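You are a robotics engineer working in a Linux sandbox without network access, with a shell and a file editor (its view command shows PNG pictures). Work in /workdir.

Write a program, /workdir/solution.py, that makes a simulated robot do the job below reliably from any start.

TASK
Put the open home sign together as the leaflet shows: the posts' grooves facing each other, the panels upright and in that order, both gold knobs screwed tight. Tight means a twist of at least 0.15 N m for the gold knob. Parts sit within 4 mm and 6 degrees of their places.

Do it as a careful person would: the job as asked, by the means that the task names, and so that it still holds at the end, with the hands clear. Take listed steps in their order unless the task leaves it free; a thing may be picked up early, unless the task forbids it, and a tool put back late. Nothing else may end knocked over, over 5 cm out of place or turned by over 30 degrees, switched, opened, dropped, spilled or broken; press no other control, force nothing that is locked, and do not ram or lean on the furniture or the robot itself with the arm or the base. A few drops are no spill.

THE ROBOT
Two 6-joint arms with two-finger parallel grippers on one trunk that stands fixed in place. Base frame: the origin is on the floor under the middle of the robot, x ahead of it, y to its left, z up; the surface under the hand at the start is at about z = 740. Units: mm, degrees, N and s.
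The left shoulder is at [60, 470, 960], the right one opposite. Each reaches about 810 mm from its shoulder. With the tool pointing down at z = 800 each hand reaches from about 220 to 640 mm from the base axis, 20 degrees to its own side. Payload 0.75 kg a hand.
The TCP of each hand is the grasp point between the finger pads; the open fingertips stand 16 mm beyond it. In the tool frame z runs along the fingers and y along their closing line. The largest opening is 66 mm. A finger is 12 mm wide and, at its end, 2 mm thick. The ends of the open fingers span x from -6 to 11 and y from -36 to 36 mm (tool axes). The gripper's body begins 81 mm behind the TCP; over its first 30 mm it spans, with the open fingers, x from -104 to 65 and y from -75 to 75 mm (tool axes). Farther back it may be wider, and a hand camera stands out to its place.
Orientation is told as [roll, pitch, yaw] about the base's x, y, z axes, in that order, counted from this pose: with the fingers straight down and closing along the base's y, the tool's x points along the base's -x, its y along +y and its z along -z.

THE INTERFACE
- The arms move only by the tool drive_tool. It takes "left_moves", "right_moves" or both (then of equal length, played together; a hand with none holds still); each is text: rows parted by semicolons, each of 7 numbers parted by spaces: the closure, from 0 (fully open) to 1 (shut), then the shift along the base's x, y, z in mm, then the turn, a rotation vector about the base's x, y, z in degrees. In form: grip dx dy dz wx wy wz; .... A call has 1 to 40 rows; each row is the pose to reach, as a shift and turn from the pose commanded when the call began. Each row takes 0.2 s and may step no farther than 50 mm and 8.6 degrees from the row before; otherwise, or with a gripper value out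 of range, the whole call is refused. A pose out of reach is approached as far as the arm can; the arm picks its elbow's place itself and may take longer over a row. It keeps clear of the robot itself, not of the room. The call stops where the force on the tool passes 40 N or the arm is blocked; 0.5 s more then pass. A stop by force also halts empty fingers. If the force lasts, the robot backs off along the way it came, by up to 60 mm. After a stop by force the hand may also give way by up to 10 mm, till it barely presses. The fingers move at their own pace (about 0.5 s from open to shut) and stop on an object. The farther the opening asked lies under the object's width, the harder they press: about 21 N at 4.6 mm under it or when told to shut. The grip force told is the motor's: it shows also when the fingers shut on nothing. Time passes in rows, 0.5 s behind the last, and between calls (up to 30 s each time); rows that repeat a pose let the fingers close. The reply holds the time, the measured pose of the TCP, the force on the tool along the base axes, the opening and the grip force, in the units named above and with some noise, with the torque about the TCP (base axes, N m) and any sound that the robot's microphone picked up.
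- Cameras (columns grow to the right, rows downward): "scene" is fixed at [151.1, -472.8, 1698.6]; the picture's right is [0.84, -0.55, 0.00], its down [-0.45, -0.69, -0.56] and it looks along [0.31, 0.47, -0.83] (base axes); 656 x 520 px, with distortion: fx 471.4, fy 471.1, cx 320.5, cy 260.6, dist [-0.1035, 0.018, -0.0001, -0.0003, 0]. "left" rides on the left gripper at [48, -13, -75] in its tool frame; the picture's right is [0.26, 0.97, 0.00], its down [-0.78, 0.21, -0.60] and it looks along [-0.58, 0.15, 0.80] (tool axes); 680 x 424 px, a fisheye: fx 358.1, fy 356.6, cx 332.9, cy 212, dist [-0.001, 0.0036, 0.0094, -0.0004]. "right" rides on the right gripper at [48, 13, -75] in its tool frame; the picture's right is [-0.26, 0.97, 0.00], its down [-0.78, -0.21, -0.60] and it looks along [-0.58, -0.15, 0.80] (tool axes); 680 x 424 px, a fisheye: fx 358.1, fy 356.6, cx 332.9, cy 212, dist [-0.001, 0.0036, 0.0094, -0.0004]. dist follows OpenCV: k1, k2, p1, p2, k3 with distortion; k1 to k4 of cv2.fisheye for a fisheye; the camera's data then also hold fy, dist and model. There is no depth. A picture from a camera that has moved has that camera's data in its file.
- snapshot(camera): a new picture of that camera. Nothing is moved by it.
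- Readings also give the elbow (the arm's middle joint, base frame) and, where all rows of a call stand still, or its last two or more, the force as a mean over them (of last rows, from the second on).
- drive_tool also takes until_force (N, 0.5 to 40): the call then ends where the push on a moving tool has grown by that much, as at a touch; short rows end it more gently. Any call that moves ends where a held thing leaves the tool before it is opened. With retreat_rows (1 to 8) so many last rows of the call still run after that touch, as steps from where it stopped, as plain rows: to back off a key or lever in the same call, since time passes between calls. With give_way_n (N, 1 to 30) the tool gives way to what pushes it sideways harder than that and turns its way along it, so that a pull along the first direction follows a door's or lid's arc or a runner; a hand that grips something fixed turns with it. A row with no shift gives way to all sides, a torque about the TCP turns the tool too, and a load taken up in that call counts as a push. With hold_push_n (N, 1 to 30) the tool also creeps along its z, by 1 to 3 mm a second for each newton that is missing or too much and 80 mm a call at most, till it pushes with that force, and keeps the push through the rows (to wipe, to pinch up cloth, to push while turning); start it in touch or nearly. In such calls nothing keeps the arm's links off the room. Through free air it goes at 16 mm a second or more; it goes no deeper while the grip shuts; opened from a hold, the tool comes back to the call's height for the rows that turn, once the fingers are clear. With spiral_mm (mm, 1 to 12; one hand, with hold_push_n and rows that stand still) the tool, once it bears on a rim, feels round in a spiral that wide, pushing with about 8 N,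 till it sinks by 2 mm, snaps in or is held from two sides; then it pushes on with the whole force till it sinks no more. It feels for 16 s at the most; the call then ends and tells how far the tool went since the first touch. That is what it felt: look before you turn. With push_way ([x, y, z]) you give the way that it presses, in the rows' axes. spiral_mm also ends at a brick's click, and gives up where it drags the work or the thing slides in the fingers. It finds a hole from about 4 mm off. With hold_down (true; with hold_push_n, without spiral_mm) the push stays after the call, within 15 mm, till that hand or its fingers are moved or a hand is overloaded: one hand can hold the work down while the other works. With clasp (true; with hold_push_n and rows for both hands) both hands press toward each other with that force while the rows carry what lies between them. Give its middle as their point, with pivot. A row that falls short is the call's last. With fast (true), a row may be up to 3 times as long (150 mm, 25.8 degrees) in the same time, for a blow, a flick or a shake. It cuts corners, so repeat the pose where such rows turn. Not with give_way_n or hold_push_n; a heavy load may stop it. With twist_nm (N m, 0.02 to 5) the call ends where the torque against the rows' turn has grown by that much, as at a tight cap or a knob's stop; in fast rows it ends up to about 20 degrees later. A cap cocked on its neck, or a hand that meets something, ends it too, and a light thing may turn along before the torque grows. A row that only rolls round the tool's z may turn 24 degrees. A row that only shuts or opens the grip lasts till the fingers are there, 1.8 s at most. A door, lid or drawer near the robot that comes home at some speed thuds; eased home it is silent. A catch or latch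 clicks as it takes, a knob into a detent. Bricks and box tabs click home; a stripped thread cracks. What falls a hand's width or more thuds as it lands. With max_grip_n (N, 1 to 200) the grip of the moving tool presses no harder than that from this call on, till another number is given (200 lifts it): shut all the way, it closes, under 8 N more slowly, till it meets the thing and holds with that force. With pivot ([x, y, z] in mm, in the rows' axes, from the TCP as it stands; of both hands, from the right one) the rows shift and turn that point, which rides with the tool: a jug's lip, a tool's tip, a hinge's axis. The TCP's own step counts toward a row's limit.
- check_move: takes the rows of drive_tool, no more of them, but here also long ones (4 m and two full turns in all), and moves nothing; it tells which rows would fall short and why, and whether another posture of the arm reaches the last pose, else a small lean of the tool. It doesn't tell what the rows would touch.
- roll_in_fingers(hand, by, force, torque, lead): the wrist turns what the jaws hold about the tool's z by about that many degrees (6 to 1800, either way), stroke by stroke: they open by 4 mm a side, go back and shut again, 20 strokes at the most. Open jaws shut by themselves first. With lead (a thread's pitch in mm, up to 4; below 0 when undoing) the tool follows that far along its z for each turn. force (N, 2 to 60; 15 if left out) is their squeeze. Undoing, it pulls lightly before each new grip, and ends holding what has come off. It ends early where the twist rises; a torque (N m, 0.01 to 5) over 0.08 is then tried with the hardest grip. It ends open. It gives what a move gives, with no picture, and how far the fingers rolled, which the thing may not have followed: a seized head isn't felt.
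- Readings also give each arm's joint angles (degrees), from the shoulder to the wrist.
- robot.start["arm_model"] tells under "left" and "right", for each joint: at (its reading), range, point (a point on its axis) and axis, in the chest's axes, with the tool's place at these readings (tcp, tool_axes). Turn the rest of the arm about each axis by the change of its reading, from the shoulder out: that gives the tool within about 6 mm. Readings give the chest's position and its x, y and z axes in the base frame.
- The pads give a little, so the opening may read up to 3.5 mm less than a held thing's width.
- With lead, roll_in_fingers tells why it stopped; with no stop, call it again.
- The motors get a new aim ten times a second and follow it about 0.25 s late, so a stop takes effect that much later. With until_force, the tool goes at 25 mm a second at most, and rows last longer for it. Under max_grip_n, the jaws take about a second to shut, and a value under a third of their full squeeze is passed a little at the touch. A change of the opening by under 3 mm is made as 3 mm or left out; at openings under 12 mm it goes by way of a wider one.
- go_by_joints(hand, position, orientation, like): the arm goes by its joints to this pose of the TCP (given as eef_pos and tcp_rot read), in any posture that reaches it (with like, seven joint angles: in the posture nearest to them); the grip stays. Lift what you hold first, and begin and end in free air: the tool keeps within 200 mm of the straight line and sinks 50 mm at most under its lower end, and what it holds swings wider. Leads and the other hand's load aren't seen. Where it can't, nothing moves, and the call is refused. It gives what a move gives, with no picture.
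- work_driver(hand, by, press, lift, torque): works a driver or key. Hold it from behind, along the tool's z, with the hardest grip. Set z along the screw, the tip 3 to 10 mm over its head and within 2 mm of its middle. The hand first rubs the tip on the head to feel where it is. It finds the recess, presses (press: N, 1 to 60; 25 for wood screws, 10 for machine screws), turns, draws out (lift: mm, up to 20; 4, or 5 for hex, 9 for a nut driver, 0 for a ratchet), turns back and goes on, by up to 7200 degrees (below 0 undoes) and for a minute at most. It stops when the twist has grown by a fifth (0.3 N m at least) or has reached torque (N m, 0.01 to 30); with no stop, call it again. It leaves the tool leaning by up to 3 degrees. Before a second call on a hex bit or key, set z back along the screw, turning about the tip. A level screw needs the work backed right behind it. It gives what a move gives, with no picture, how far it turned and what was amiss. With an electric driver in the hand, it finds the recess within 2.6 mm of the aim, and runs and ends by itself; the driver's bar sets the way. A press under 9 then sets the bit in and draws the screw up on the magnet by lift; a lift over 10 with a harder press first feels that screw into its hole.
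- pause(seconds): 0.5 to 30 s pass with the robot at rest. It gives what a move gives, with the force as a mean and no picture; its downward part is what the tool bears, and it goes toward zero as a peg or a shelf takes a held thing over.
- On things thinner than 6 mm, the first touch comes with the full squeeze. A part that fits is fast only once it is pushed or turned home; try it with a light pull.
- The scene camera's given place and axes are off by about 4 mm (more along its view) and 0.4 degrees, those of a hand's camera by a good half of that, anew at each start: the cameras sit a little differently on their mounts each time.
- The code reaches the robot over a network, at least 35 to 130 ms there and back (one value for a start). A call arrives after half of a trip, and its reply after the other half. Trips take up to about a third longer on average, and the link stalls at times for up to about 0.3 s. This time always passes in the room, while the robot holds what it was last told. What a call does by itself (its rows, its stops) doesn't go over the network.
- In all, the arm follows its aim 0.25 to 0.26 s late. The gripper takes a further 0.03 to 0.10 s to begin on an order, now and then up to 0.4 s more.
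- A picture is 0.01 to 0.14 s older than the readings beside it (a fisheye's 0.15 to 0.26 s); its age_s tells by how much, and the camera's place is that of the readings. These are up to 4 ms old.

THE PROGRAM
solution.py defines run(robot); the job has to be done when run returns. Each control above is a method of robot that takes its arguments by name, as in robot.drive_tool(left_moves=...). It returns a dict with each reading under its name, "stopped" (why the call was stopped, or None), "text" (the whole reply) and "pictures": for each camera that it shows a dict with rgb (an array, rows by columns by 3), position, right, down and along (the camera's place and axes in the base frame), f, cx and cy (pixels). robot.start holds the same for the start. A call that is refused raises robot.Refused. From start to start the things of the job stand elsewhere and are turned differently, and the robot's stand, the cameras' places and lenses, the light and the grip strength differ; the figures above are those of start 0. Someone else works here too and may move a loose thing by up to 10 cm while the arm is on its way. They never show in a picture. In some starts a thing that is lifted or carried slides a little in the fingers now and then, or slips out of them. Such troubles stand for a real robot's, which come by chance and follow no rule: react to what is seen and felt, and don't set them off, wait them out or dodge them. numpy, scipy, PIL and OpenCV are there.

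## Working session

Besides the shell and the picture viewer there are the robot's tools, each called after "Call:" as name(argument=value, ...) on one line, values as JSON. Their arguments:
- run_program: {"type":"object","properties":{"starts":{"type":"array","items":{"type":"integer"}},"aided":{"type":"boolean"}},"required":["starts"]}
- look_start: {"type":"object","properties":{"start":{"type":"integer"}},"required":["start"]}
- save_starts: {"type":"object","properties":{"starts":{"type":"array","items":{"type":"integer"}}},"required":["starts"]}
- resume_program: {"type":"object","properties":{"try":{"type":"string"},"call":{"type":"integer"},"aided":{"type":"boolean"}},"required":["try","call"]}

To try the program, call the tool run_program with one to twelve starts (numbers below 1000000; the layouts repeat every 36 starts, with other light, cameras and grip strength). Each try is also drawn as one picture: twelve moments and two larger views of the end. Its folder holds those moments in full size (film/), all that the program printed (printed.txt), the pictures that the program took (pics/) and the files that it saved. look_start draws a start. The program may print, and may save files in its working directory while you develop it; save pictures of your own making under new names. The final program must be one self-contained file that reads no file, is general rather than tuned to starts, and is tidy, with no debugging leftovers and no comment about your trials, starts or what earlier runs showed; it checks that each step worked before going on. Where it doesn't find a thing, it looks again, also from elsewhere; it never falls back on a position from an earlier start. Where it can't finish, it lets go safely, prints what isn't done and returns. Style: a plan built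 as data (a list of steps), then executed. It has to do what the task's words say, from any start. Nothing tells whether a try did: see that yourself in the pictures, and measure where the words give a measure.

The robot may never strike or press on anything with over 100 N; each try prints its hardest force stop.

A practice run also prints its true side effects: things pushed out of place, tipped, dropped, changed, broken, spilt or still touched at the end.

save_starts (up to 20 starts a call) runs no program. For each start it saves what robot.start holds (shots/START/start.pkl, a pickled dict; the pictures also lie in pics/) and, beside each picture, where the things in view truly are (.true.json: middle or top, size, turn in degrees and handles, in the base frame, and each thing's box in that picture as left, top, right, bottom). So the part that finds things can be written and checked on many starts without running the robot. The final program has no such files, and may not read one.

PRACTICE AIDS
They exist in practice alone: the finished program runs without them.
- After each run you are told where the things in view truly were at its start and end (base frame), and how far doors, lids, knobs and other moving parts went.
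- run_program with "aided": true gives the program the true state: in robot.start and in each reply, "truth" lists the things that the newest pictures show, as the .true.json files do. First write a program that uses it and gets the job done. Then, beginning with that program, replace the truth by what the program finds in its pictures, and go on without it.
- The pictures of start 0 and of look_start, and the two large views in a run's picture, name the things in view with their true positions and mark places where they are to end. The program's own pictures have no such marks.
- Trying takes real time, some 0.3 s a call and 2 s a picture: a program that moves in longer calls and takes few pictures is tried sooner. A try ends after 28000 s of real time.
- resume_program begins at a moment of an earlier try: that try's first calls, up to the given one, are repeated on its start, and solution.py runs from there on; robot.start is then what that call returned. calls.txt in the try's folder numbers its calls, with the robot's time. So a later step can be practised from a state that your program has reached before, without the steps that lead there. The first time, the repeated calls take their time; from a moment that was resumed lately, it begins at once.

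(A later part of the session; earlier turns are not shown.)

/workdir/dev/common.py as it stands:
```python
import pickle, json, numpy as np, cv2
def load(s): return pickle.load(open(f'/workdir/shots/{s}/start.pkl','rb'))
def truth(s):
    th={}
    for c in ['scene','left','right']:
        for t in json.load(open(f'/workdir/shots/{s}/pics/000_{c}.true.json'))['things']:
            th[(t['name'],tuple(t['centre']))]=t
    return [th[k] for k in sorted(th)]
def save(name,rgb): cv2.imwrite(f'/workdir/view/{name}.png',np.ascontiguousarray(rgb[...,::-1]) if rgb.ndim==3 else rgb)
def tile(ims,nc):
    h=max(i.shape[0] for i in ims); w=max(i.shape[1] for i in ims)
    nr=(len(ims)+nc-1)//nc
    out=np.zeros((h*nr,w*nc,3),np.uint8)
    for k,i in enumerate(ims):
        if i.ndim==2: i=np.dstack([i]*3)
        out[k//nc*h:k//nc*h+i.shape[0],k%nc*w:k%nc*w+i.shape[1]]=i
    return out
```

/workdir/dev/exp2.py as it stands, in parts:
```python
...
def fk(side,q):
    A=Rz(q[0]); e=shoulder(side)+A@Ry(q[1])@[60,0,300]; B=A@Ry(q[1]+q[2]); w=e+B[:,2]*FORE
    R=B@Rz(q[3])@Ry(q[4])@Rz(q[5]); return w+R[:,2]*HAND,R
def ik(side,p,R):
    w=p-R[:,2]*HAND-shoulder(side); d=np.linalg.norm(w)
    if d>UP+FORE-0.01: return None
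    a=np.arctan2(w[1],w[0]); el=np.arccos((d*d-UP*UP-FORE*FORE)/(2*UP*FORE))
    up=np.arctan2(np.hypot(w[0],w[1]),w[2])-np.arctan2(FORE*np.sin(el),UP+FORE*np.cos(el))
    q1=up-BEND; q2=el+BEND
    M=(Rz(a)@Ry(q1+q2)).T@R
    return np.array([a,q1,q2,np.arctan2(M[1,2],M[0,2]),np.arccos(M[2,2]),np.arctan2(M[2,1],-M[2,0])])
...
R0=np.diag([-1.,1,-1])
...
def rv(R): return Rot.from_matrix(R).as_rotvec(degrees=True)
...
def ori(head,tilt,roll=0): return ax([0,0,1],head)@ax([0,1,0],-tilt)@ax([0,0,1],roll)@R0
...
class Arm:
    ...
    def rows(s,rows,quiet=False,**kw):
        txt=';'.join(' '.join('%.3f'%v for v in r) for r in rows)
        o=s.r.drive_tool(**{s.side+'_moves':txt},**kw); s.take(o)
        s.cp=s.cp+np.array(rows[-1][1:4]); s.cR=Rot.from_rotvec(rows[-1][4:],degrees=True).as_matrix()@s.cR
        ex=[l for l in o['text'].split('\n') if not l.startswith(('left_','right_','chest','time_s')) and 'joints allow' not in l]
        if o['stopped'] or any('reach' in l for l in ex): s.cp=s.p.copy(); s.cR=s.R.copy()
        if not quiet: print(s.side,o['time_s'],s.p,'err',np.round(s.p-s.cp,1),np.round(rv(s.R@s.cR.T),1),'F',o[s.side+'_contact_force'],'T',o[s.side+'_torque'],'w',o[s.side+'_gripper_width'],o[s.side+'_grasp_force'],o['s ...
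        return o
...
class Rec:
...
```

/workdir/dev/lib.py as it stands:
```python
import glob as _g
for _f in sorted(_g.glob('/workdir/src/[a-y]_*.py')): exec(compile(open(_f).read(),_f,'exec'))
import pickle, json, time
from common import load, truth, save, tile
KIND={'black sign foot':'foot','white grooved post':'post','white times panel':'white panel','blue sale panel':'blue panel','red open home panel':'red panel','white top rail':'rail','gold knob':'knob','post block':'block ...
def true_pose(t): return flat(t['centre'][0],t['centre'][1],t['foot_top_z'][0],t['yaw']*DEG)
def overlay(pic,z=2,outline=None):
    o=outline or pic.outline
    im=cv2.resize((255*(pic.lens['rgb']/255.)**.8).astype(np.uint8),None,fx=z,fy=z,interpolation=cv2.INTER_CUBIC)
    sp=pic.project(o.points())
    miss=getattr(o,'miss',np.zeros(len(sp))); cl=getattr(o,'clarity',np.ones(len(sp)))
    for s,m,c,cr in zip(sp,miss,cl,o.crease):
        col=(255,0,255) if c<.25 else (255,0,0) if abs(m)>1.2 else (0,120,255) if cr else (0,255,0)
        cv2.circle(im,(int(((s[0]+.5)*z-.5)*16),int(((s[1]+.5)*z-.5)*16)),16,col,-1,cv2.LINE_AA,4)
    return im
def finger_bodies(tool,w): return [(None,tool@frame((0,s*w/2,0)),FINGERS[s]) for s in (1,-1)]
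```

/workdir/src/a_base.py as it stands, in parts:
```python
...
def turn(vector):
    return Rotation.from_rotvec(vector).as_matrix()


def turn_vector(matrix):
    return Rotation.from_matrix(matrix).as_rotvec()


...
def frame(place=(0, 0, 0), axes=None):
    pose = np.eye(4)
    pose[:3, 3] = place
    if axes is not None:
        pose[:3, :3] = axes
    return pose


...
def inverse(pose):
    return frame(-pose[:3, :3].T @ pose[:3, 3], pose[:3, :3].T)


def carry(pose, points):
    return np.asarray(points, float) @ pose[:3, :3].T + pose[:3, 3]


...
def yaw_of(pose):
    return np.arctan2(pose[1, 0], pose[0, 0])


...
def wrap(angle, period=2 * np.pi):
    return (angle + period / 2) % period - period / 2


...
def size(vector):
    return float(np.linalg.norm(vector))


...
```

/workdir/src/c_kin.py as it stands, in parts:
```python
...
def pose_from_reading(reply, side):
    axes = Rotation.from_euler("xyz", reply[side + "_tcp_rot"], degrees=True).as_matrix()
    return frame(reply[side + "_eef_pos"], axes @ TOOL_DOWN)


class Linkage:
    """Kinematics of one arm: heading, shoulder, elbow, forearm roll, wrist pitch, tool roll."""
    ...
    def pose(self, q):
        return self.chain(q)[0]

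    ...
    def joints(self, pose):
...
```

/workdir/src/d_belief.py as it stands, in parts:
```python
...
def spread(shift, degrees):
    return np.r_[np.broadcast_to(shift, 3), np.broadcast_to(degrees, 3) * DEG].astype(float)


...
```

```bash
cd /workdir/dev; cat > t4.py <<'E'
from lib import *
from scipy.optimize import least_squares
F=pickle.load(open('fits.pkl','rb'))
np.set_printoptions(precision=2,suppress=True,linewidth=220)
for s in (7,24,33):
  L=pickle.load(open(f'../runs/008_start{s}/log.pkl','rb')); st=L[0][2]
  for sd in SIDES:
    lk=Linkage(st,sd); G=[f for f in F if f['s']==s and f['sd']==sd and np.sqrt(np.diag(f['cov'])[:3]).max()<3]
    D=[]
    for f in G:
        q=lk.joints(f['T']); i=f['i']-2
        while L[i][0]=='snapshot' or np.abs(lk.joints(pose_from_reading(L[i][2],sd))-q).max()<.02: i-=1
        dq=q-lk.joints(pose_from_reading(L[i][2],sd))
        C=f['cov']+np.diag(spread(.2,.04)**2)
        D.append((q,lk.sag(q),np.clip(dq/.02,-1,1),np.linalg.cholesky(np.linalg.inv(C)).T,f['tool']))
    def err(x,d):
        q,tau,sg,W,T=d; qq=q+(x[:6]+x[12:18]*tau+x[18:24]*sg+x[24:30]*(q-np.array([0,0,1.5,0,1.5,0])))*DEG
        P=frame(x[30:33],turn(x[33:36]*DEG)); P=frame(lk.shoulder)@P@frame(-lk.shoulder)
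        E=inverse(P@lk.pose(qq)@frame(x[6:9],turn(x[9:12]*DEG)))@T
        return np.r_[E[:3,3],turn_vector(E[:3,:3])]
    for name,a,b,c,e in [('off',1e-3,1e-3,1e-3,1e-3),('sag',1,1e-3,1e-3,1e-3),('play',1e-3,1,1e-3,1e-3),('gain',1e-3,1e-3,1,1e-3),('base',1e-3,1e-3,1e-3,1)]:
        prior=np.r_[[3]*6,2.5,2.5,3.5,.3,.3,.3,[a]*6,[b]*6,[c]*6,[3*e]*3,[e]*3]
        r=least_squares(lambda x:np.concatenate([d[3]@err(x,d) for d in D]+[x/prior]),np.zeros(36),method='lm'); x=r.x
        res=np.array([err(x,d)/spread(1,1) for d in D])
        print(s,sd[0],name,'chi2 %.2f'%np.mean(r.fun[:-36]**2),x[:12] if name=='off' else x[{'sag':12,'play':18,'gain':24,'base':30}[name]:][:6],'res',np.sqrt((res**2).mean(0)))
E
python t4.py
```

```text
7 l off chi2 3.52 [ 1.56 -0.07 -0.02 -3.59  1.01 -2.83 -0.31  2.78 -2.86  0.06  0.03 -0.03] res [1.41 1.77 0.78 0.23 0.17 0.08]
7 l sag chi2 3.43 [ 0.    0.   -0.02  0.22  0.45  0.55] res [1.46 1.69 0.81 0.22 0.19 0.07]
7 l play chi2 3.19 [-0.05  0.01 -0.04 -0.06 -0.05 -0.05] res [1.34 1.67 0.71 0.23 0.17 0.08]
7 l gain chi2 2.38 [ 0.22 -0.42 -0.44  0.04 -0.14  0.05] res [1.09 1.4  0.91 0.23 0.18 0.11]
7 l base chi2 0.80 [ 1.32  4.05  0.35 -0.15  0.12  0.12] res [0.6  0.92 0.77 0.17 0.11 0.06]
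7 r off chi2 1.30 [-0.1   0.19 -0.26  0.02  0.72 -1.34  2.36  0.74 -4.2  -0.07 -0.07 -0.01] res [0.6  1.1  0.81 0.21 0.1  0.07]
7 r sag chi2 1.20 [ 0.    0.   -0.47  0.    0.5   0.48] res [0.55 1.02 0.77 0.21 0.1  0.07]
7 r play chi2 1.27 [-0.    0.01  0.02  0.01  0.01  0.01] res [0.58 1.09 0.81 0.21 0.1  0.07]
7 r gain chi2 1.20 [ 0.07  0.2   0.14 -0.04 -0.01  0.03] res [0.48 1.04 0.79 0.21 0.1  0.07]
7 r base chi2 1.07 [ 0.15 -0.01  2.6  -0.1   0.2  -0.01] res [0.54 0.89 0.84 0.16 0.12 0.07]
24 l off chi2 2.17 [ 0.59  0.07 -0.55 -1.21  1.48  2.15 -1.72  1.01  2.84 -0.15  0.1   0.02] res [1.09 0.83 1.   0.16 0.25 0.07]
24 l sag chi2 1.84 [ 0.   -0.01  0.01  0.45  0.42  1.74] res [1.07 0.82 0.95 0.16 0.25 0.07]
24 l play chi2 1.85 [ 0.01 -0.08 -0.06 -0.02 -0.03  0.03] res [1.07 0.75 0.78 0.16 0.23 0.07]
24 l gain chi2 1.87 [ 0.09 -0.32 -0.23 -0.1  -0.21  0.03] res [1.1  0.84 0.96 0.16 0.25 0.07]
24 l base chi2 1.10 [ 2.36  0.29 -1.54  0.24  0.46  0.04] res [0.77 0.58 0.75 0.12 0.16 0.07]
24 r off chi2 3.03 [ 1.38  0.47 -0.99 -3.66  0.98  5.52 -0.59  1.86  2.26  0.36 -0.02  0.06] res [1.45 1.67 0.87 0.33 0.17 0.15]
24 r sag chi2 2.95 [ 0.    0.01  0.08 -0.27 -0.07  1.3 ] res [1.47 1.66 0.86 0.33 0.17 0.14]
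24 r play chi2 2.96 [-0.02 -0.   -0.01 -0.01 -0.02  0.02] res [1.47 1.64 0.88 0.33 0.16 0.15]
24 r gain chi2 2.99 [ 0.03  0.06  0.01  0.13 -0.03  0.01] res [1.44 1.68 0.85 0.33 0.17 0.14]
24 r base chi2 1.23 [-2.11  3.48  1.56 -0.31  0.09  0.09] res [0.54 1.15 0.75 0.27 0.13 0.08]
33 l off chi2 1.97 [-0.57 -0.07  0.11  1.2  -0.33  1.62 -1.   -0.06 -3.77 -0.12 -0.06  0.02] res [0.89 1.02 1.13 0.19 0.18 0.11]
33 l sag chi2 1.87 [ 0.   -0.01 -0.12  0.35  0.02  0.68] res [0.85 0.98 1.14 0.18 0.19 0.1 ]
33 l play chi2 1.88 [ 0.01  0.03  0.    0.   -0.02  0.01] res [0.89 1.02 1.02 0.2  0.2  0.11]
33 l gain chi2 1.73 [ 0.01  0.38  0.3  -0.22  0.12 -0.01] res [0.83 0.9  1.09 0.19 0.19 0.11]
33 l base chi2 1.50 [-1.74 -1.49  1.2   0.09  0.04 -0.04] res [0.81 0.98 1.01 0.19 0.21 0.1 ]
33 r off chi2 4.40 [ 0.52  0.53 -0.45 -2.48  1.01 -2.   -3.37  0.97 -4.91 -0.07  0.09 -0.02] res [1.6  1.8  1.1  0.29 0.18 0.13]
33 r sag chi2 3.66 [ 0.   -0.06  0.26 -0.02 -0.42  0.41] res [1.57 1.73 0.86 0.3  0.22 0.13]
33 r play chi2 4.25 [ 0.02 -0.    0.04  0.01  0.01  0.01] res [1.6  1.73 1.07 0.29 0.18 0.13]
33 r gain chi2 2.68 [-0.26 -0.42 -0.01  0.02  0.14 -0.09] res [1.39 1.57 0.84 0.3  0.2  0.18]
33 r base chi2 1.30 [ 5.07  1.46  2.13 -0.33  0.18  0.08] res [0.59 1.   1.03 0.18 0.16 0.08]
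```

```bash
cd /workdir; cat > dev/e10.py <<'E'
def run(robot):
    robot=Rec(robot); rnd=np.random.default_rng(1); out=[]
    for P,t in [([330,330,1000],0),([480,130,1020],10),([300,470,860],0)]:
        cur={}
        for sd,sg in (('left',1),('right',-1)):
            p=np.array(P,float)*[1,sg,1]; R=ori(-30*sg,t)
            o=robot.go_by_joints(hand=sd,position=list(p),orientation=list(Rot.from_matrix(R@R0.T).as_euler('xyz',degrees=True)))
            cur[sd]=ik(sd,p,R); print(o['text'][-300:] if t else '')
        q0=dict(cur); out.append((dict(cur),o,0))
        for it in range(36):
            kw={}; hold=[2,2,5][it%3]
            for sd in cur:
                d=rnd.choice([-1,1],6)*rnd.choice([0,.2,.5,1,2],6)*np.pi/180
                d=np.where(np.abs(cur[sd]+d-q0[sd])>.06,-d,d)
                p0,R0_=fk(sd,cur[sd]); rows=[]
                for k in [.33,.67,1]+[1]*hold:
                    p,R=fk(sd,cur[sd]+d*k); rows.append([0,*(p-p0),*rv(R@R0_.T)])
                cur[sd]=cur[sd]+d; kw[sd+'_moves']=';'.join(' '.join('%.4f'%v for v in r) for r in rows)
            o=robot.drive_tool(**kw); out.append((dict(cur),o,hold))
            if it%6==5: o=robot.pause(seconds=3); out.append((dict(cur),o,-1))
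    pickle.dump((robot.start,out),open('log.pkl','wb'))
E
cat dev/exp2.py dev/e10.py > solution.py
```

```text
(no output)
```

Call:
run_program(starts=[7,24], aided=true)

```text
start 7: the program ran to its end; ended at 278 s after 132 calls; force stops 0; side effects: none; picture: runs/010_start7/film.png
truly, at the start (base frame, mm): black sign foot middle [407.0, -79.0, 752.0], turned -111.0 degrees; white grooved post middle [326.0, 126.0, 833.0], turned -74.0 degrees; white grooved post middle [403.0, 148.0, 833.0], turned -74.0 degrees; white times panel middle [325.0, -374.0, 764.0], turned -76.0 degrees; blue sale panel middle [442.0, -346.0, 782.0], turned -76.0 degrees; red open home panel middle [383.0, -360.0, 766.0], turned -76.0 degrees; white top rail middle [382.0, 337.0, 746.0], turned 147.0 degrees; gold knob middle [557.0, 149.0, 754.0], turned 129.0 degrees; gold knob middle [579.0, -62.0, 754.0], turned -104.0 degrees; post block middle [364.0, 137.0, 754.0], turned -74.0 degrees; panel stand middle [383.0, -360.0, 749.0], turned -76.0 degrees
truly, at the end (base frame, mm): black sign foot middle [407.0, -79.0, 752.0], turned -111.0 degrees; white grooved post middle [326.0, 126.0, 833.0], turned -74.0 degrees; white grooved post middle [403.0, 148.0, 833.0], turned -74.0 degrees; white times panel middle [325.0, -374.0, 764.0], turned -76.0 degrees; blue sale panel middle [442.0, -346.0, 782.0], turned -76.0 degrees; red open home panel middle [383.0, -360.0, 766.0], turned -76.0 degrees; white top rail middle [382.0, 337.0, 746.0], turned 147.0 degrees; gold knob middle [557.0, 149.0, 754.0], turned 129.0 degrees; gold knob middle [579.0, -62.0, 754.0], turned -104.0 degrees; panel stand middle [383.0, -360.0, 749.0], turned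 -76.0 degrees; post block middle [364.0, 137.0, 754.0], turned -74.0 degrees


e: [5.3, 2.2, 0.1]
right_torque: [-0.05, 0.24, 0.01]
right_gripper_width: 65.9
right_grasp_force: 0.1
right_joint angles: [25.3, -8.6, 0.0, 111.5, -2.5, 77.2, -2.0]
right_elbow: [73.0, -464.3, 1265.9]
chest position: [-0.0, -0.1, 960.0]
chest axes: [[1.0, 0.0, 0.0], [0.0, 1.0, 0.0], [0.0, 0.0, 1.0]]
-15.5, -13.4, -5.3]
right_torque: [0.11, -0.23, 0.03]
right_gripper_width: 65.9
right_grasp_force: 0.0
right_joint angles: [39.5, 31.9, 0.0, 53.2, -1.8, 86.1, 9.4]
right_elbow: [221.1, -337.1, 1182.9]
chest position: [-0.0, -0.1, 960.0]
chest axes: [[1.0, 0.0, 0.0], [0.0, 1.0, 0.0], [0.0, 0.0, 1.0]]

start 24: the program ran to its end; ended at 273 s after 132 calls; force stops 0; side effects: none; picture: runs/010_start24/film.png
truly, at the start (base frame, mm): black sign foot middle [417.0, -191.0, 752.0], turned -13.0 degrees; white grooved post middle [390.0, 51.0, 833.0], turned -112.0 degrees; white grooved post middle [465.0, 22.0, 833.0], turned -112.0 degrees; white times panel middle [484.0, -438.0, 764.0], turned -68.0 degrees; blue sale panel middle [595.0, -393.0, 782.0], turned -68.0 degrees; red open home panel middle [539.0, -415.0, 766.0], turned -68.0 degrees; white top rail middle [462.0, 307.0, 746.0], turned 8.0 degrees; gold knob middle [566.0, -18.0, 754.0], turned -172.0 degrees; gold knob middle [603.0, -190.0, 754.0], turned -75.0 degrees; post block middle [428.0, 36.0, 754.0], turned -112.0 degrees; panel stand middle [539.0, -415.0, 749.0], turned -68.0 degrees
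truly, at the end (base frame, mm): black sign foot middle [417.0, -191.0, 752.0], turned -13.0 degrees; white grooved post middle [390.0, 51.0, 833.0], turned -112.0 degrees; white grooved post middle [465.0, 22.0, 833.0], turned -112.0 degrees; white times panel middle [484.0, -438.0, 764.0], turned -68.0 degrees; blue sale panel middle [595.0, -393.0, 782.0], turned -68.0 degrees; red open home panel middle [539.0, -415.0, 766.0], turned -68.0 degrees; white top rail middle [462.0, 307.0, 746.0], turned 8.0 degrees; gold knob middle [566.0, -18.0, 754.0], turned -172.0 degrees; gold knob middle [603.0, -190.0, 754.0], turned -75.0 degrees; panel stand middle [539.0, -415.0, 749.0], turned -68.0 degrees


: [3.7, 2.0, -0.3]
right_torque: [-0.02, 0.23, -0.01]
right_gripper_width: 65.9
right_grasp_force: 0.1
right_joint angles: [25.4, -8.6, 0.0, 111.7, -2.5, 77.1, -2.0]
right_elbow: [72.1, -464.1, 1266.1]
chest position: [0.2, -0.1, 959.9]
chest axes: [[1.0, 0.0, 0.0], [0.0, 1.0, 0.0], [0.0, 0.0, 1.0]]
[-14.7, -11.9, -6.6]
right_torque: [0.23, -0.18, 0.04]
right_gripper_width: 65.9
right_grasp_force: 0.0
right_joint angles: [39.6, 31.9, 0.0, 53.1, -1.8, 86.4, 9.4]
right_elbow: [221.1, -337.0, 1183.0]
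chest position: [0.2, -0.1, 959.9]
chest axes: [[1.0, 0.0, 0.0], [0.0, 1.0, 0.0], [0.0, 0.0, 1.0]]
```

```bash
cd /workdir/dev; cat > t5.py <<'E'
from lib import *
import matplotlib; matplotlib.use('Agg')
E
python -c "import matplotlib" ; cat > t5.py <<'E'
from lib import *
np.set_printoptions(precision=2,suppress=True,linewidth=220)
st,out=pickle.load(open('../runs/010_start7/log.pkl','rb'))
sd='left'; lk=Linkage(st,sd); pq=None
for c,o,h in out[:22]+out[43:60]:
    q=lk.joints(pose_from_reading(o,sd))
    if pq is None: pq=q; pc=c[sd]
    print('%2d'%h,'%.1f'%o['time_s'],'dc',(c[sd]-pc)/DEG,'dq',(q-pq)/DEG,'e',(c[sd]-q)/DEG); pq=q; pc=c[sd]
print(out[0][1]['text'][:600])
E
python t5.py
```

```text
 0 3.2 dc [0. 0. 0. 0. 0. 0.] dq [0. 0. 0. 0. 0. 0.] e [ 0.16 -1.18  0.06 -0.06 -0.17  0.08]
 2 4.8 dc [-2.   2.   0.2  0.2 -2.  -0.5] dq [-1.52  1.1   0.11 -0.03 -1.82 -0.21] e [-0.32 -0.29  0.15  0.17 -0.36 -0.21]
 2 6.5 dc [ 0.  -0.5 -2.   0.  -0.2 -0.5] dq [-0.04 -0.01 -0.94  0.06 -0.36 -0.55] e [-0.28 -0.78 -0.92  0.12 -0.2  -0.16]
 5 8.8 dc [ 2.   0.2 -1.   0.  -0.2  2. ] dq [ 1.75 -0.01 -1.34 -0.01 -0.05  1.95] e [-0.03 -0.56 -0.58  0.13 -0.35 -0.11]
 2 10.4 dc [-0.2  0.   0.5  1.   1.  -2. ] dq [-0.06  0.02 -0.02  0.8   0.59 -1.75] e [-0.17 -0.58 -0.06  0.33  0.07 -0.36]
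 2 12.1 dc [-1.  -1.   2.   0.  -0.5  2. ] dq [-0.95 -0.36  1.93  0.36 -0.21  1.45] e [-0.22 -1.22  0.02 -0.04 -0.22  0.19]
 5 14.3 dc [ 0.2 -1.   0.5 -2.   2.   0.2] dq [-0.07 -1.02  0.51 -1.8   1.42  0.36] e [ 0.06 -1.2   0.   -0.24  0.36  0.03]
-1 17.9 dc [0. 0. 0. 0. 0. 0.] dq [-0.01 -0.01  0.05  0.01  0.06 -0.01] e [ 0.06 -1.19 -0.05 -0.24  0.3   0.04]
 2 19.6 dc [-2.   0.   0.5 -1.   0.5  2. ] dq [-1.59 -0.2   0.56 -1.12  0.48  2.15] e [-0.35 -0.99 -0.1  -0.12  0.32 -0.11]
 2 21.2 dc [ 0.5  0.   0.  -0.2  1.   0.2] dq [ 0.22  0.01 -0.01 -0.29  1.05  0.25] e [-0.08 -1.   -0.09 -0.03  0.27 -0.16]
 5 23.5 dc [ 0.  -1.  -0.5  1.   0.  -0.5] dq [-0.08 -0.99  0.07  0.73  0.13 -0.43] e [ 0.01 -1.01 -0.66  0.24  0.14 -0.23]
 2 25.1 dc [ 0.2  0.  -2.  -0.2 -2.  -1. ] dq [ 0.02  0.01 -1.96  0.1  -1.5  -1.27] e [ 0.19 -1.02 -0.7  -0.06 -0.36  0.04]
 2 26.8 dc [-0.5  0.2 -0.2  0.5  0.5  0.2] dq [-0.13 -0.04 -0.06  0.4  -0.03  0.08] e [-0.18 -0.78 -0.84  0.04  0.17  0.15]
 5 29.1 dc [ 1.   1.   1.   0.5 -0.2 -2. ] dq [ 0.72  0.55  0.04  0.39  0.07 -1.66] e [ 0.1  -0.33  0.12  0.15 -0.11 -0.18]
-1 32.7 dc [0. 0. 0. 0. 0. 0.] dq [ 0.06  0.01  0.11  0.   -0.02  0.06] e [ 0.04 -0.34  0.02  0.15 -0.09 -0.24]
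 2 34.4 dc [ 2.   1.  -1.   0.5  2.   0. ] dq [ 2.1   0.79 -0.07  0.43  1.67  0.11] e [-0.06 -0.13 -0.91  0.21  0.24 -0.35]
 2 36.1 dc [ 0.  -2.   0.5 -0.2 -2.  -2. ] dq [ 0.01 -1.07 -0.09  0.1  -1.63 -2.01] e [-0.07 -1.06 -0.32 -0.08 -0.12 -0.33]
 5 38.3 dc [ 2.  -0.2  2.   1.   1.   0.2] dq [ 1.82 -0.17  1.49  0.76  0.87 -0.14] e [ 0.11 -1.09  0.2   0.16  0.01  0.  ]
 2 40.0 dc [ 0.5  2.   0.2  0.   1.  -0.2] dq [ 0.6   0.86  0.44 -0.07  0.69  0.02] e [ 0.01  0.05 -0.05  0.23  0.31 -0.22]
 2 41.6 dc [ 0.  -0.5  0.5  0.2 -2.  -0.5] dq [ 0.04  0.2   0.28  0.28 -1.08 -0.43] e [-0.03 -0.65  0.17  0.14 -0.6  -0.28]
 5 43.9 dc [-0.2  0.2 -0.2  1.  -1.   0.2] dq [-0.09 -0.03  0.16  1.13 -1.65  0.  ] e [-0.13 -0.42 -0.19  0.02  0.04 -0.09]
-1 47.5 dc [0. 0. 0. 0. 0. 0.] dq [0.   0.03 0.01 0.   0.06 0.  ] e [-0.13 -0.46 -0.2   0.02 -0.02 -0.09]
 0 95.9 dc [-14.7   40.25 -60.53  -0.64  10.11  -9.96] dq [-14.67  40.39 -60.27  -0.77  10.23  -9.71] e [-0.16 -0.6  -0.46  0.15 -0.14 -0.34]
 2 97.6 dc [ 0.  -0.5 -1.   2.   0.   0. ] dq [-0.01  0.06 -0.88  2.19  0.07 -0.33] e [-0.15 -1.16 -0.58 -0.03 -0.2  -0.02]
 2 99.2 dc [-2.   2.  -1.  -2.   1.  -0.2] dq [-2.08  1.31 -0.72 -1.8   0.63 -0.07] e [-0.07 -0.47 -0.87 -0.23  0.17 -0.14]
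 5 101.5 dc [ 2.   0.  -0.5  1.   0.2 -0.2] dq [ 1.75  0.15 -0.92  0.75  0.59 -0.06] e [ 0.18 -0.62 -0.45  0.02 -0.22 -0.28]
 2 103.1 dc [0.2 0.2 0.5 1.  0.2 2. ] dq [ 0.31 -0.06  0.4   0.74 -0.17  1.55] e [ 0.07 -0.36 -0.34  0.28  0.15  0.17]
 2 104.8 dc [-0.2  0.   0.5 -0.2 -1.  -1. ] dq [-0.05  0.18  0.07  0.22 -0.5  -0.58] e [-0.09 -0.54  0.08 -0.14 -0.35 -0.25]
 5 107.0 dc [ 0. -2. -1. -2.  2.  0.] dq [ 0.02 -0.44 -0.09 -1.83  1.46 -0.15] e [-0.11 -2.1  -0.83 -0.32  0.19 -0.1 ]
-1 110.7 dc [0. 0. 0. 0. 0. 0.] dq [-0.03 -0.17 -0.08  0.04  0.05 -0.03] e [-0.07 -1.94 -0.75 -0.35  0.14 -0.07]
 2 112.4 dc [-1.  -1.   1.  -0.2  1.   0. ] dq [-0.88 -0.88  0.4  -0.43  0.82 -0.15] e [-0.19 -2.05 -0.15 -0.12  0.32  0.08]
 2 114.1 dc [ 0.   0.5  0.5  0.5  0.  -2. ] dq [-0.02  0.    0.63  0.36  0.15 -1.53] e [-0.17 -1.56 -0.28  0.02  0.17 -0.39]
 5 116.3 dc [-1. -1.  0.  1.  0.  0.] dq [-1.01 -0.89  0.48  0.87 -0.23 -0.32] e [-0.15 -1.66 -0.76  0.15  0.39 -0.07]
 2 118.0 dc [ 0.2  1.   2.   1.  -2.   0.5] dq [ 0.01  0.06  1.18  1.07 -1.26  0.3 ] e [ 0.04 -0.73  0.06  0.08 -0.35  0.12]
 2 119.6 dc [ 1.  -1.  -0.5  0.2 -2.  -0.2] dq [ 0.94 -0.09  0.12  0.13 -1.84 -0.04] e [ 0.1  -1.64 -0.56  0.15 -0.51 -0.04]
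 5 121.9 dc [ 0.5  0.5 -0.5 -0.5  0.   0.2] dq [ 0.6   0.03 -0.27 -0.43 -0.45  0.32] e [ 0.   -1.16 -0.78  0.08 -0.06 -0.16]
-1 125.5 dc [0. 0. 0. 0. 0. 0.] dq [-0.02 -0.05 -0.03  0.06 -0.11 -0.13] e [ 0.03 -1.11 -0.76  0.02  0.05 -0.03]
 2 127.2 dc [ 0.5  0.2 -0.5 -0.5  0.5  0.2] dq [ 0.33  0.04 -0.7  -0.12  0.64  0.18] e [ 0.19 -0.95 -0.55 -0.35 -0.08 -0.01]
 2 128.9 dc [ 0.   0.2 -2.  -0.5  0.   0. ] dq [ 0.06  0.06 -2.15 -0.86  0.3  -0.1 ] e [ 0.13 -0.82 -0.41  0.01 -0.39  0.09]
time_s: 3.2
left_eef_pos: [329.7, 329.3, 993.9]
left_tcp_rot: [0.0, 1.3, -30.1]
left_contact_force: [9.3, -6.2, 2.2]
left_torque: [0.19, 0.25, 0.0]
left_gripper_width: 65.9
left_grasp_force: 0.1
left_joint angles: [27.6, -8.0, 0.0, 111.8, -0.1, 77.5, -2.5]
left_elbow: [75.0, 462.2, 1265.0]
right_eef_pos: [329.9, -329.2, 993.9]
right_tcp_rot: [0.0, 1.5, 30.0]
right_contact_force: [9.3, 4.5, 2.8]
right_torque: [-0.14, 0.3, 0.0]
right_gripper_width: 65.9
right_grasp_force: 0.1
right_joint angles: [27.6, -7.8, 0.0, 111.6, -0.1, 77.7, -2.4]
right_elbow: [76.1, -462.0, 1265.1]
chest position: [-0.0,Traceback (most recent call last):
  File "<string>", line 1, in <module>
    import matplotlib
ModuleNotFoundError: No module named 'matplotlib'
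```

```bash
cd /workdir; cat > dev/e10.py <<'E'
def run(robot):
    robot=Rec(robot); rnd=np.random.default_rng(1); out=[]
    for P,t in [([420,130,960],0)]:
        cur={}
        for sd,sg in (('left',1),('right',-1)):
            p=np.array(P,float)*[1,sg,1]; R=ori(-30*sg,t)
            o=robot.go_by_joints(hand=sd,position=list(p),orientation=list(Rot.from_matrix(R@R0.T).as_euler('xyz',degrees=True)))
            cur[sd]=ik(sd,p,R)
        out.append((dict(cur),o,0))
        for d,n in [(0,1)]*5+[(.15,1)]*14+[(-.15,1)]*14+[(0,1)]*3+[(2,12),(-2,12)]*4+[(.4,4)]*6+[(-.4,4)]*6:
            kw={}; hold=2; d=np.ones(6)*d*np.pi/180*[1,-1,1,1,1,1]
            for sd in cur:
                p0,R0_=fk(sd,cur[sd]); rows=[]
                for k in list(np.arange(1,n+1)/n)+[1]*hold:
                    p,R=fk(sd,cur[sd]+d*k); rows.append([0,*(p-p0),*rv(R@R0_.T)])
                cur[sd]=cur[sd]+d; kw[sd+'_moves']=';'.join(' '.join('%.4f'%v for v in r) for r in rows)
            o=robot.drive_tool(**kw); out.append((dict(cur),o,n))
    pickle.dump((robot.start,out),open('log.pkl','wb'))
E
cat dev/exp2.py dev/e10.py > solution.py
```

```text
(no output)
```

Call:
run_program(starts=[7], aided=true)

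```text
start 7: the program ran to its end; ended at 98 s after 58 calls; force stops 0; side effects: none; picture: runs/011_start7/film.png
truly, at the start (base frame, mm): black sign foot middle [407.0, -79.0, 752.0], turned -111.0 degrees; white grooved post middle [326.0, 126.0, 833.0], turned -74.0 degrees; white grooved post middle [403.0, 148.0, 833.0], turned -74.0 degrees; white times panel middle [325.0, -374.0, 764.0], turned -76.0 degrees; blue sale panel middle [442.0, -346.0, 782.0], turned -76.0 degrees; red open home panel middle [383.0, -360.0, 766.0], turned -76.0 degrees; white top rail middle [382.0, 337.0, 746.0], turned 147.0 degrees; gold knob middle [557.0, 149.0, 754.0], turned 129.0 degrees; gold knob middle [579.0, -62.0, 754.0], turned -104.0 degrees; post block middle [364.0, 137.0, 754.0], turned -74.0 degrees; panel stand middle [383.0, -360.0, 749.0], turned -76.0 degrees
truly, at the end (base frame, mm): black sign foot middle [407.0, -79.0, 752.0], turned -111.0 degrees; white grooved post middle [326.0, 126.0, 833.0], turned -74.0 degrees; white grooved post middle [403.0, 148.0, 833.0], turned -74.0 degrees; white times panel middle [325.0, -374.0, 764.0], turned -76.0 degrees; blue sale panel middle [442.0, -346.0, 782.0], turned -76.0 degrees; red open home panel middle [383.0, -360.0, 766.0], turned -76.0 degrees; white top rail middle [382.0, 337.0, 746.0], turned 147.0 degrees; gold knob middle [557.0, 149.0, 754.0], turned 129.0 degrees; gold knob middle [579.0, -62.0, 754.0], turned -104.0 degrees; post block middle [364.0, 137.0, 754.0], turned -74.0 degrees; panel stand middle [383.0, -360.0, 749.0], turned -76.0 degrees; sign leaflet middle [754.0, 31.0, 873.0], turned -91.0 degrees
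```

```bash
cd /workdir/dev; cat > t5.py <<'E'
from lib import *
np.set_printoptions(precision=2,suppress=True,linewidth=220,floatmode='fixed',sign=' ')
st,out=pickle.load(open('../runs/011_start7/log.pkl','rb'))
pc=None
for c,o,h in out:
    if pc is None: pc=c['left']
    print('%5.2f'%((c['left']-pc)[0]/DEG),*[(c[sd]-Linkage(st,sd).joints(pose_from_reading(o,sd)))/DEG for sd in SIDES],o['left_contact_force']); pc=c['left']
E
python t5.py
```

```text
 0.00 [-0.08 -0.57 -0.60  0.08 -0.46  0.01] [ 0.06 -0.45 -0.73  0.06 -0.28 -0.34] [-8.4, 8.0, -1.3]
 0.00 [-0.08 -0.59 -0.54  0.08 -0.50  0.01] [ 0.06 -0.51 -0.51  0.08 -0.34 -0.34] [-8.7, 8.0, -0.9]
 0.00 [-0.04 -0.58 -0.56  0.06 -0.39  0.05] [ 0.05 -0.50 -0.53  0.10 -0.24 -0.36] [-7.9, 7.2, -0.9]
 0.00 [-0.03 -0.63 -0.48  0.06 -0.42  0.06] [ 0.04 -0.54 -0.44  0.10 -0.28 -0.37] [-6.3, 6.3, -0.8]
 0.00 [-0.03 -0.65 -0.41  0.06 -0.46  0.06] [ 0.04 -0.57 -0.38  0.10 -0.31 -0.37] [-7.0, 5.7, 0.2]
 0.00 [-0.03 -0.63 -0.46  0.03 -0.35  0.07] [-0.00 -0.52 -0.44  0.13 -0.20 -0.41] [-4.9, 4.9, -1.1]
 0.15 [ 0.05 -0.79 -0.26  0.18 -0.23  0.05] [ 0.04 -0.74 -0.21  0.06 -0.12  0.05] [-0.7, 0.6, 0.8]
 0.15 [ 0.16 -0.92 -0.38  0.08  0.32  0.08] [ 0.10 -0.90 -0.04  0.21  0.02  0.11] [2.0, -3.3, 0.1]
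 0.15 [ 0.12 -1.04 -0.33  0.23  0.54  0.15] [ 0.03 -1.01 -0.16  0.22  0.24  0.26] [3.7, -5.1, 0.1]
 0.15 [ 0.08 -1.20 -0.19  0.20  0.57  0.12] [ 0.07 -1.18 -0.21  0.11  0.05 -0.17] [9.5, -9.4, 1.0]
 0.15 [ 0.07 -1.33 -0.36  0.21  0.27  0.22] [ 0.05 -1.25 -0.20  0.25  0.26 -0.09] [3.0, -3.5, -1.3]
 0.15 [ 0.04 -1.49 -0.18  0.38  0.30  0.19] [ 0.10 -1.38 -0.11  0.20  0.08 -0.02] [11.3, -10.2, 1.5]
 0.15 [ 0.02 -1.61 -0.32  0.12  0.21  0.21] [ 0.04 -1.61 -0.11  0.05  0.13 -0.05] [3.1, -3.5, -2.5]
 0.15 [-0.01 -1.77 -0.12  0.09  0.09 -0.11] [ 0.07 -1.68 -0.46  0.19  0.30 -0.11] [4.9, -4.2, -1.1]
 0.15 [ 0.12 -1.83 -0.07  0.23  0.26 -0.09] [ 0.12 -1.83 -0.30  0.08 -0.11 -0.04] [9.1, -8.0, -1.5]
 0.15 [ 0.13 -1.99  0.05  0.14  0.09 -0.06] [ 0.02 -1.89 -0.24  0.21  0.04 -0.14] [10.5, -10.2, -1.4]
 0.15 [ 0.12 -1.94 -0.06  0.30  0.21 -0.07] [ 0.18 -1.98 -0.13 -0.05  0.17  0.06] [13.8, -13.6, -0.3]
 0.15 [ 0.13 -1.99 -0.04  0.21  0.04 -0.05] [ 0.10 -1.83 -0.26  0.09  0.31  0.08] [10.5, -9.8, -1.8]
 0.15 [ 0.08 -2.03 -0.04  0.37  0.13 -0.11] [ 0.12 -1.91 -0.19  0.03  0.12  0.11] [10.6, -10.6, -1.1]
 0.15 [ 0.15 -1.84 -0.13  0.20  0.23 -0.01] [ 0.00 -1.95 -0.19  0.24  0.18  0.09] [13.2, -12.3, 0.0]
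-0.15 [-0.01 -1.67 -0.29  0.05  0.07 -0.17] [-0.15 -1.80 -0.31  0.09  0.00 -0.06] [6.1, -5.0, -0.8]
-0.15 [-0.13 -1.45 -0.50 -0.12  0.00 -0.28] [-0.21 -1.60 -0.54 -0.06 -0.12 -0.22] [1.5, -0.8, -2.2]
-0.15 [-0.07 -1.33 -0.56 -0.26 -0.21 -0.33] [-0.25 -1.45 -0.46  0.17 -0.29 -0.20] [-0.7, 0.7, -2.6]
-0.15 [-0.13 -1.15 -0.73 -0.11 -0.23 -0.11] [-0.17 -1.23 -0.58 -0.01 -0.33 -0.12] [-1.9, 2.7, -2.2]
-0.15 [-0.09 -1.06 -0.46 -0.21 -0.43  0.03] [-0.10 -1.05 -0.42 -0.18 -0.19 -0.05] [-8.4, 8.3, -3.6]
-0.15 [-0.00 -0.89 -0.60 -0.33 -0.20  0.13] [-0.12 -0.93 -0.50  0.12 -0.29 -0.10] [-5.3, 4.4, -1.2]
-0.15 [-0.16 -0.75 -0.37 -0.03 -0.42 -0.07] [-0.28 -0.78 -0.56 -0.01 -0.43 -0.26] [-11.4, 10.6, -3.2]
-0.15 [-0.16 -0.59 -0.55 -0.22 -0.36 -0.06] [-0.15 -0.59 -0.55 -0.15 -0.37 -0.24] [-8.4, 8.6, -2.4]
-0.15 [-0.08 -0.46 -0.69 -0.36 -0.50  0.02] [-0.22 -0.49 -0.69  0.13 -0.08 -0.25] [-10.3, 9.8, -1.3]
-0.15 [-0.23 -0.46 -0.67 -0.06 -0.36 -0.17] [-0.26 -0.50 -0.61 -0.02 -0.30 -0.39] [-11.0, 11.1, -2.7]
-0.15 [-0.14 -0.64 -0.43 -0.13 -0.45 -0.09] [-0.12 -0.60 -0.42 -0.19 -0.23 -0.25] [-7.5, 7.4, -1.7]
-0.15 [-0.06 -0.49 -0.62 -0.30 -0.48 -0.01] [-0.09 -0.50 -0.49 -0.33 -0.40 -0.22] [-9.9, 10.0, -0.8]
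-0.15 [-0.20 -0.45 -0.64  0.02 -0.43 -0.19] [-0.13 -0.51 -0.52 -0.02  0.09 -0.21] [-10.9, 10.1, -1.7]
-0.15 [-0.12 -0.59 -0.49 -0.17 -0.40 -0.10] [-0.09 -0.66 -0.46 -0.19 -0.07 -0.17] [-6.5, 7.7, -0.5]
 0.00 [-0.11 -0.63 -0.41 -0.17 -0.43 -0.10] [-0.09 -0.69 -0.39 -0.19 -0.11 -0.17] [-5.9, 6.3, -0.7]
 0.00 [-0.10 -0.68 -0.32 -0.17 -0.48 -0.19] [-0.09 -0.66 -0.42 -0.16 -0.01 -0.17] [-5.6, 5.3, 0.2]
 0.00 [-0.08 -0.62 -0.42 -0.19 -0.35 -0.16] [-0.08 -0.68 -0.40 -0.16 -0.02 -0.16] [-5.6, 5.1, 0.0]
 2.00 [ 0.19 -1.87 -0.27  0.15  0.60  0.15] [ 0.09 -2.08  0.08  0.33  0.21  0.17] [14.9, -14.1, -1.0]
-2.00 [-0.11 -0.67 -0.41 -0.22 -0.61 -0.30] [-0.09 -0.45 -0.61 -0.25 -0.42 -0.06] [-10.6, 9.3, -1.6]
 2.00 [ 0.08 -1.82 -0.33  0.18  0.43  0.02] [ 0.10 -1.87 -0.38  0.24  0.47  0.28] [15.5, -13.8, 0.3]
-2.00 [-0.14 -0.36 -0.94 -0.14  0.14 -0.33] [-0.17 -0.65 -0.36 -0.06 -0.10 -0.06] [-7.3, 7.0, 0.5]
 2.00 [ 0.13 -2.10  0.16  0.29  0.24  0.06] [ 0.08 -2.05 -0.04  0.26  0.41  0.26] [15.2, -13.5, -0.3]
-2.00 [-0.14 -0.68 -0.52 -0.22 -0.50 -0.22] [-0.20 -0.45 -0.74  0.06 -0.26 -0.20] [-12.3, 12.1, -2.4]
 2.00 [ 0.19 -1.92 -0.15  0.09  0.32  0.14] [ 0.17 -1.85 -0.33  0.24  0.41  0.25] [14.0, -13.0, 0.2]
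-2.00 [-0.22 -0.38 -0.76 -0.09 -0.22 -0.22] [-0.27 -0.52 -0.51  0.06 -0.43 -0.27] [-11.0, 10.7, -1.7]
 0.40 [ 0.15 -0.77 -0.37  0.11  0.14  0.18] [ 0.13 -0.96 -0.02  0.29  0.07  0.15] [-2.7, 2.0, -0.7]
 0.40 [ 0.07 -1.19 -0.25  0.29  0.39  0.22] [ 0.16 -1.31 -0.26  0.02  0.50  0.25] [2.8, -2.7, -0.5]
 0.40 [ 0.19 -1.52  0.01  0.03  0.10  0.39] [ 0.18 -1.68 -0.34  0.21  0.58  0.30] [8.7, -8.2, -0.1]
 0.40 [ 0.15 -1.89 -0.01  0.12  0.23 -0.03] [ 0.25 -2.05 -0.07  0.05  0.19  0.42] [14.4, -12.8, 1.2]
 0.40 [ 0.08 -1.81 -0.32  0.28  0.43 -0.08] [ 0.09 -1.99 -0.12  0.21  0.24  0.28] [15.1, -14.6, 1.1]
 0.40 [ 0.08 -1.86 -0.17  0.21  0.35 -0.06] [ 0.17 -1.82 -0.27  0.25  0.52  0.48] [15.2, -13.7, -0.9]
-0.40 [-0.13 -1.41 -0.60 -0.17 -0.08 -0.27] [-0.06 -1.34 -0.61 -0.20  0.09  0.25] [-2.8, 1.7, -4.3]
-0.40 [-0.16 -1.03 -0.60 -0.21 -0.51 -0.34] [-0.10 -0.97 -0.59 -0.24 -0.18  0.07] [-7.5, 7.4, -2.6]
-0.40 [-0.13 -0.65 -0.35 -0.20 -0.35  0.09] [-0.06 -0.73 -0.19 -0.12 -0.54  0.06] [-6.3, 5.8, -0.1]
-0.40 [-0.15 -0.49 -0.62 -0.13 -0.35  0.13] [-0.09 -0.47 -0.65 -0.08  0.08  0.01] [-10.9, 10.0, -2.0]
-0.40 [-0.28 -0.40 -0.74 -0.00 -0.29 -0.04] [-0.13 -0.63 -0.29  0.06 -0.04  0.01] [-8.6, 8.6, -2.0]
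-0.40 [-0.24 -0.49 -0.65 -0.04 -0.41 -0.04] [-0.17 -0.60 -0.40 -0.23 -0.39 -0.04] [-9.8, 9.7, -0.9]
```

```bash
cd /workdir/dev; cat top.py; cat > t6.py <<'E'
from lib import *
S={'L':np.array([60,470]),'R':np.array([60,-470])}
for s in range(36):
    T=truth(s); g=lambda k:[true_pose(t) for t in T if KIND.get(t['name'])==k]
    d=lambda p,a:int(size(p[:2]-S[a]))
    f=g('foot')[0]; so=[carry(f,(x,0,0)) for x in (-100,100)]
    print(s,'foot',f[:2,3].astype(int),int(wrap(yaw_of(f),np.pi)/DEG),'sock',sorted(min(d(p,'L'),d(p,'R')) for p in so),'posts',[d(p[:3,3],'L') for p in g('post')],'blue',[d(p[:3,3],'R') for p in g('blue panel')],'rail',[d(p[:3,3],'L') for p in g('rail')],'knobs',[(d(p[:3,3],'L'),d(p[:3,3],'R')) for p in g('knob')])
E
python t6.py
```

```text
from common import *; from geo import *
ims=[]
for s in range(36):
    c=load(s)['pictures']['scene']
    st=4.
    im=rectify(c,[500,0,740],[0,-1,0],[-1,0,0],325,210,st).copy()
    to=lambda x,y:(int(162.5-y/st),int(105-(x-500)/st))
    for sy in (470,-470): cv2.circle(im,to(60,sy),int(570/st),(255,255,0),1)
    for t in truth(s):
        a=np.radians(t['yaw']); u=np.array([np.cos(a),np.sin(a)]); v=np.array([-u[1],u[0]]); 
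        P=[np.array(t['centre'][:2])+u*t['size'][0]/2*i+v*t['size'][1]/2*j for i,j in[(1,1),(1,-1),(-1,-1),(-1,1)]]
        cv2.polylines(im,[np.array([to(*p) for p in P])],True,(255,0,255),1)
    cv2.line(im,to(250,600),to(250,-600),(255,128,0),1)
    cv2.putText(im,str(s),(2,16),0,.6,(255,0,0),2)
    ims.append(im)
save('a0',tile(ims,6))
0 foot [485 -12] -8 sock [570, 686] posts [461, 540] blue [426] rail [522] knobs [(656, 405), (450, 613)]
1 foot [446  23] -21 sock [504, 662] posts [447, 513] blue [403] rail [335] knobs [(306, 773), (389, 694)]
2 foot [458 -50] 11 sock [500, 662] posts [492, 553] blue [494] rail [608] knobs [(747, 397), (794, 491)]
3 foot [543  35] -2 sock [577, 729] posts [474, 555] blue [559] rail [478] knobs [(429, 720), (705, 549)]
4 foot [483 -16] 89 sock [550, 573] posts [496, 568] blue [578] rail [505] knobs [(751, 416), (780, 726)]
5 foot [567  25] -80 sock [599, 657] posts [447, 519] blue [538] rail [537] knobs [(584, 549), (722, 451)]
6 foot [490 -16] -74 sock [560, 580] posts [492, 571] blue [462] rail [416] knobs [(499, 541), (414, 719)]
7 foot [407 -79] 68 sock [430, 595] posts [434, 470] blue [401] rail [348] knobs [(591, 793), (743, 660)]
8 foot [511 111] -51 sock [479, 674] posts [452, 528] blue [565] rail [351] knobs [(471, 585), (436, 683)]
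9 foot [489  55] -65 sock [504, 640] posts [488, 554] blue [521] rail [349] knobs [(344, 752), (468, 647)]
10 foot [486 -17] 2 sock [555, 696] posts [501, 580] blue [444] rail [337] knobs [(668, 441), (456, 650)]
11 foot [427  39] 20 sock [539, 608] posts [400, 466] blue [489] rail [447] knobs [(347, 717), (560, 849)]
12 foot [428 -85] -3 sock [473, 602] posts [492, 511] blue [460] rail [422] knobs [(807, 523), (873, 602)]
13 foot [403 -69] -74 sock [479, 543] posts [527, 583] blue [389] rail [373] knobs [(415, 694), (802, 608)]
14 foot [428  37] 4 sock [515, 632] posts [439, 506] blue [557] rail [440] knobs [(475, 699), (695, 599)]
15 foot [364 -29] -63 sock [484, 495] posts [365, 417] blue [393] rail [375] knobs [(515, 759), (590, 703)]
16 foot [470 -35] -65 sock [554, 568] posts [357, 407] blue [523] rail [470] knobs [(651, 411), (860, 332)]
17 foot [468  13] 22 sock [545, 653] posts [472, 543] blue [566] rail [451] knobs [(430, 698), (600, 797)]
18 foot [499 -71] 83 sock [521, 631] posts [499, 556] blue [428] rail [466] knobs [(624, 470), (550, 550)]
19 foot [576  63] 86 sock [604, 669] posts [464, 544] blue [542] rail [399] knobs [(517, 695), (531, 755)]
20 foot [454  31] 6 sock [538, 652] posts [394, 462] blue [582] rail [521] knobs [(670, 391), (533, 767)]
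21 foot [404 -59] 52 sock [436, 604] posts [514, 553] blue [489] rail [448] knobs [(789, 392), (769, 630)]
22 foot [465 -62] 63 sock [481, 630] posts [458, 529] blue [482] rail [319] knobs [(392, 638), (865, 297)]
23 foot [488  89] -36 sock [473, 672] posts [323, 395] blue [526] rail [375] knobs [(401, 674), (662, 471)]
24 foot [ 417 -191] -13 sock [397, 521] posts [533, 603] blue [540] rail [433] knobs [(702, 678), (854, 610)]
25 foot [607  57] -6 sock [600, 773] posts [539, 605] blue [592] rail [575] knobs [(539, 633), (692, 611)]
26 foot [456 -62] -17 sock [530, 620] posts [474, 521] blue [399] rail [412] knobs [(743, 368), (904, 539)]
27 foot [491 -42] 27 sock [512, 697] posts [452, 516] blue [478] rail [385] knobs [(733, 344), (649, 853)]
28 foot [458  22] 0 sock [539, 668] posts [455, 533] blue [506] rail [551] knobs [(508, 531), (792, 658)]
29 foot [503  20] -19 sock [542, 704] posts [442, 522] blue [565] rail [375] knobs [(429, 627), (470, 790)]
30 foot [461 -59] -39 sock [567, 591] posts [492, 544] blue [488] rail [464] knobs [(462, 564), (449, 631)]
31 foot [391  66] 2 sock [468, 588] posts [427, 454] blue [470] rail [414] knobs [(615, 582), (742, 570)]
32 foot [447 -85] 85 sock [473, 603] posts [429, 469] blue [492] rail [408] knobs [(684, 418), (736, 623)]
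33 foot [384 -17] 68 sock [460, 533] posts [535, 596] blue [436] rail [333] knobs [(791, 554), (690, 714)]
34 foot [ 458 -104] 67 sock [451, 633] posts [438, 484] blue [463] rail [370] knobs [(783, 647), (705, 783)]
35 foot [392 117] -80 sock [404, 570] posts [409, 483] blue [424] rail [322] knobs [(582, 740), (572, 849)]
```

```bash
cd /workdir/dev; cat > t5.py <<'E'
from lib import *
np.set_printoptions(precision=3,suppress=True,linewidth=220,floatmode='fixed',sign=' ')
for runs in (['010_start7','011_start7'],['010_start24']):
  D=[]
  for r in runs:
    st,out=pickle.load(open(f'../runs/{r}/log.pkl','rb'))
    for sd in SIDES:
        lk=Linkage(st,sd); pq=None
        for c,o,h in out:
            q=lk.joints(pose_from_reading(o,sd))
            if pq is not None and h>0: D.append((c[sd]-q,q-pq,lk.sag(q)))
            pq=q
  e,dq,tau=(np.array(a) for a in zip(*D))
  for j in range(6):
    m=np.abs(dq[:,j])>.45*DEG; s=np.sign(dq[m,j]); t=tau[m,j]
    A=np.c_[s*0+1,t,s,s*np.abs(t)] if j in (1,2) else np.c_[s*0+1,s]
    x=np.linalg.lstsq(A,e[m,j]/DEG,rcond=None)[0]
    print(j,m.sum(),x,'sd %.2f'%np.std(e[m,j]/DEG-A@x),'tau',t.min().round(2),t.max().round(2))
st=load(3); d=st['pictures']['left']; print({k:v for k,v in d.items() if k!='rgb'}); print(st['arm_model']['left'])
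E
python t5.py
```

```text
0 114 [-0.042  0.124] sd 0.10 tau 0.0 0.0
1 84 [-0.104 -0.140  0.304  0.052] sd 0.12 tau 2.99 8.4
2 112 [-0.013 -0.102  0.654 -0.104] sd 0.19 tau 2.44 3.93
3 134 [ 0.013  0.151] sd 0.13 tau -0.05 0.04
4 141 [ 0.003  0.210] sd 0.19 tau -0.0 0.21
5 135 [-0.036  0.128] sd 0.19 tau -0.0 0.0
0 103 [-0.043  0.125] sd 0.12 tau 0.0 0.0
1 72 [-0.040 -0.145  0.201  0.074] sd 0.15 tau 2.98 8.4
2 92 [ 0.132 -0.146  0.565 -0.102] sd 0.24 tau 2.43 3.93
3 113 [-0.024  0.150] sd 0.13 tau -0.05 0.04
4 117 [-0.061  0.142] sd 0.20 tau -0.0 0.21
5 108 [-0.038  0.105] sd 0.22 tau -0.0 0.01
{'position': array([  343.600,   199.900,  1066.000]), 'right': array([-0.254,  0.967,  0.011]), 'down': array([ 0.784,  0.199,  0.589]), 'along': array([ 0.567,  0.158, -0.808]), 'f': 358.1, 'cx': 332.9, 'cy': 212.0, 'fy': 356.6, 'dist': array([-0.001,  0.004,  0.009, -0.000]), 'model': 'fisheye', 'age_s': 0.218}
{'at': [37.86, 13.22, 0.0, 86.27, 0.09, 81.43, 37.63], 'range': [[-175.0, 175.0], [-104.0, 70.0], [0.0, 0.0], [2.0, 178.0], [-175.0, 175.0], [-105.0, 126.0], [-175.0, 175.0]], 'point': [[60.0, 470.0, -48.0], [60.0, 470.0, 0.0], [60.0, 470.0, 0.0], [159.9, 392.3, 278.4], [315.7, 271.2, 245.5], [393.5, 210.7, 229.0], [392.1, 211.6, 124.2]], 'axis': [[0.0, 0.0, -1.0], [0.6138, 0.7895, 0.0], [0.0, 0.0, 0.0], [0.6138, 0.7895, 0.0], [-0.7787, 0.6054, 0.1649], [0.6136, 0.7896, -0.0015], [0.0136, -0.0087, 0.9999]], 'slides': [False, False, False, False, False, False, False], 'tcp': [390.9, 212.4, 29.2], 'tool_axes': [[-0.9999, 0.003, 0.0128], [0.0031, 1.0, 0.0086], [-0.0128, 0.0087, -0.9999]]}
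```

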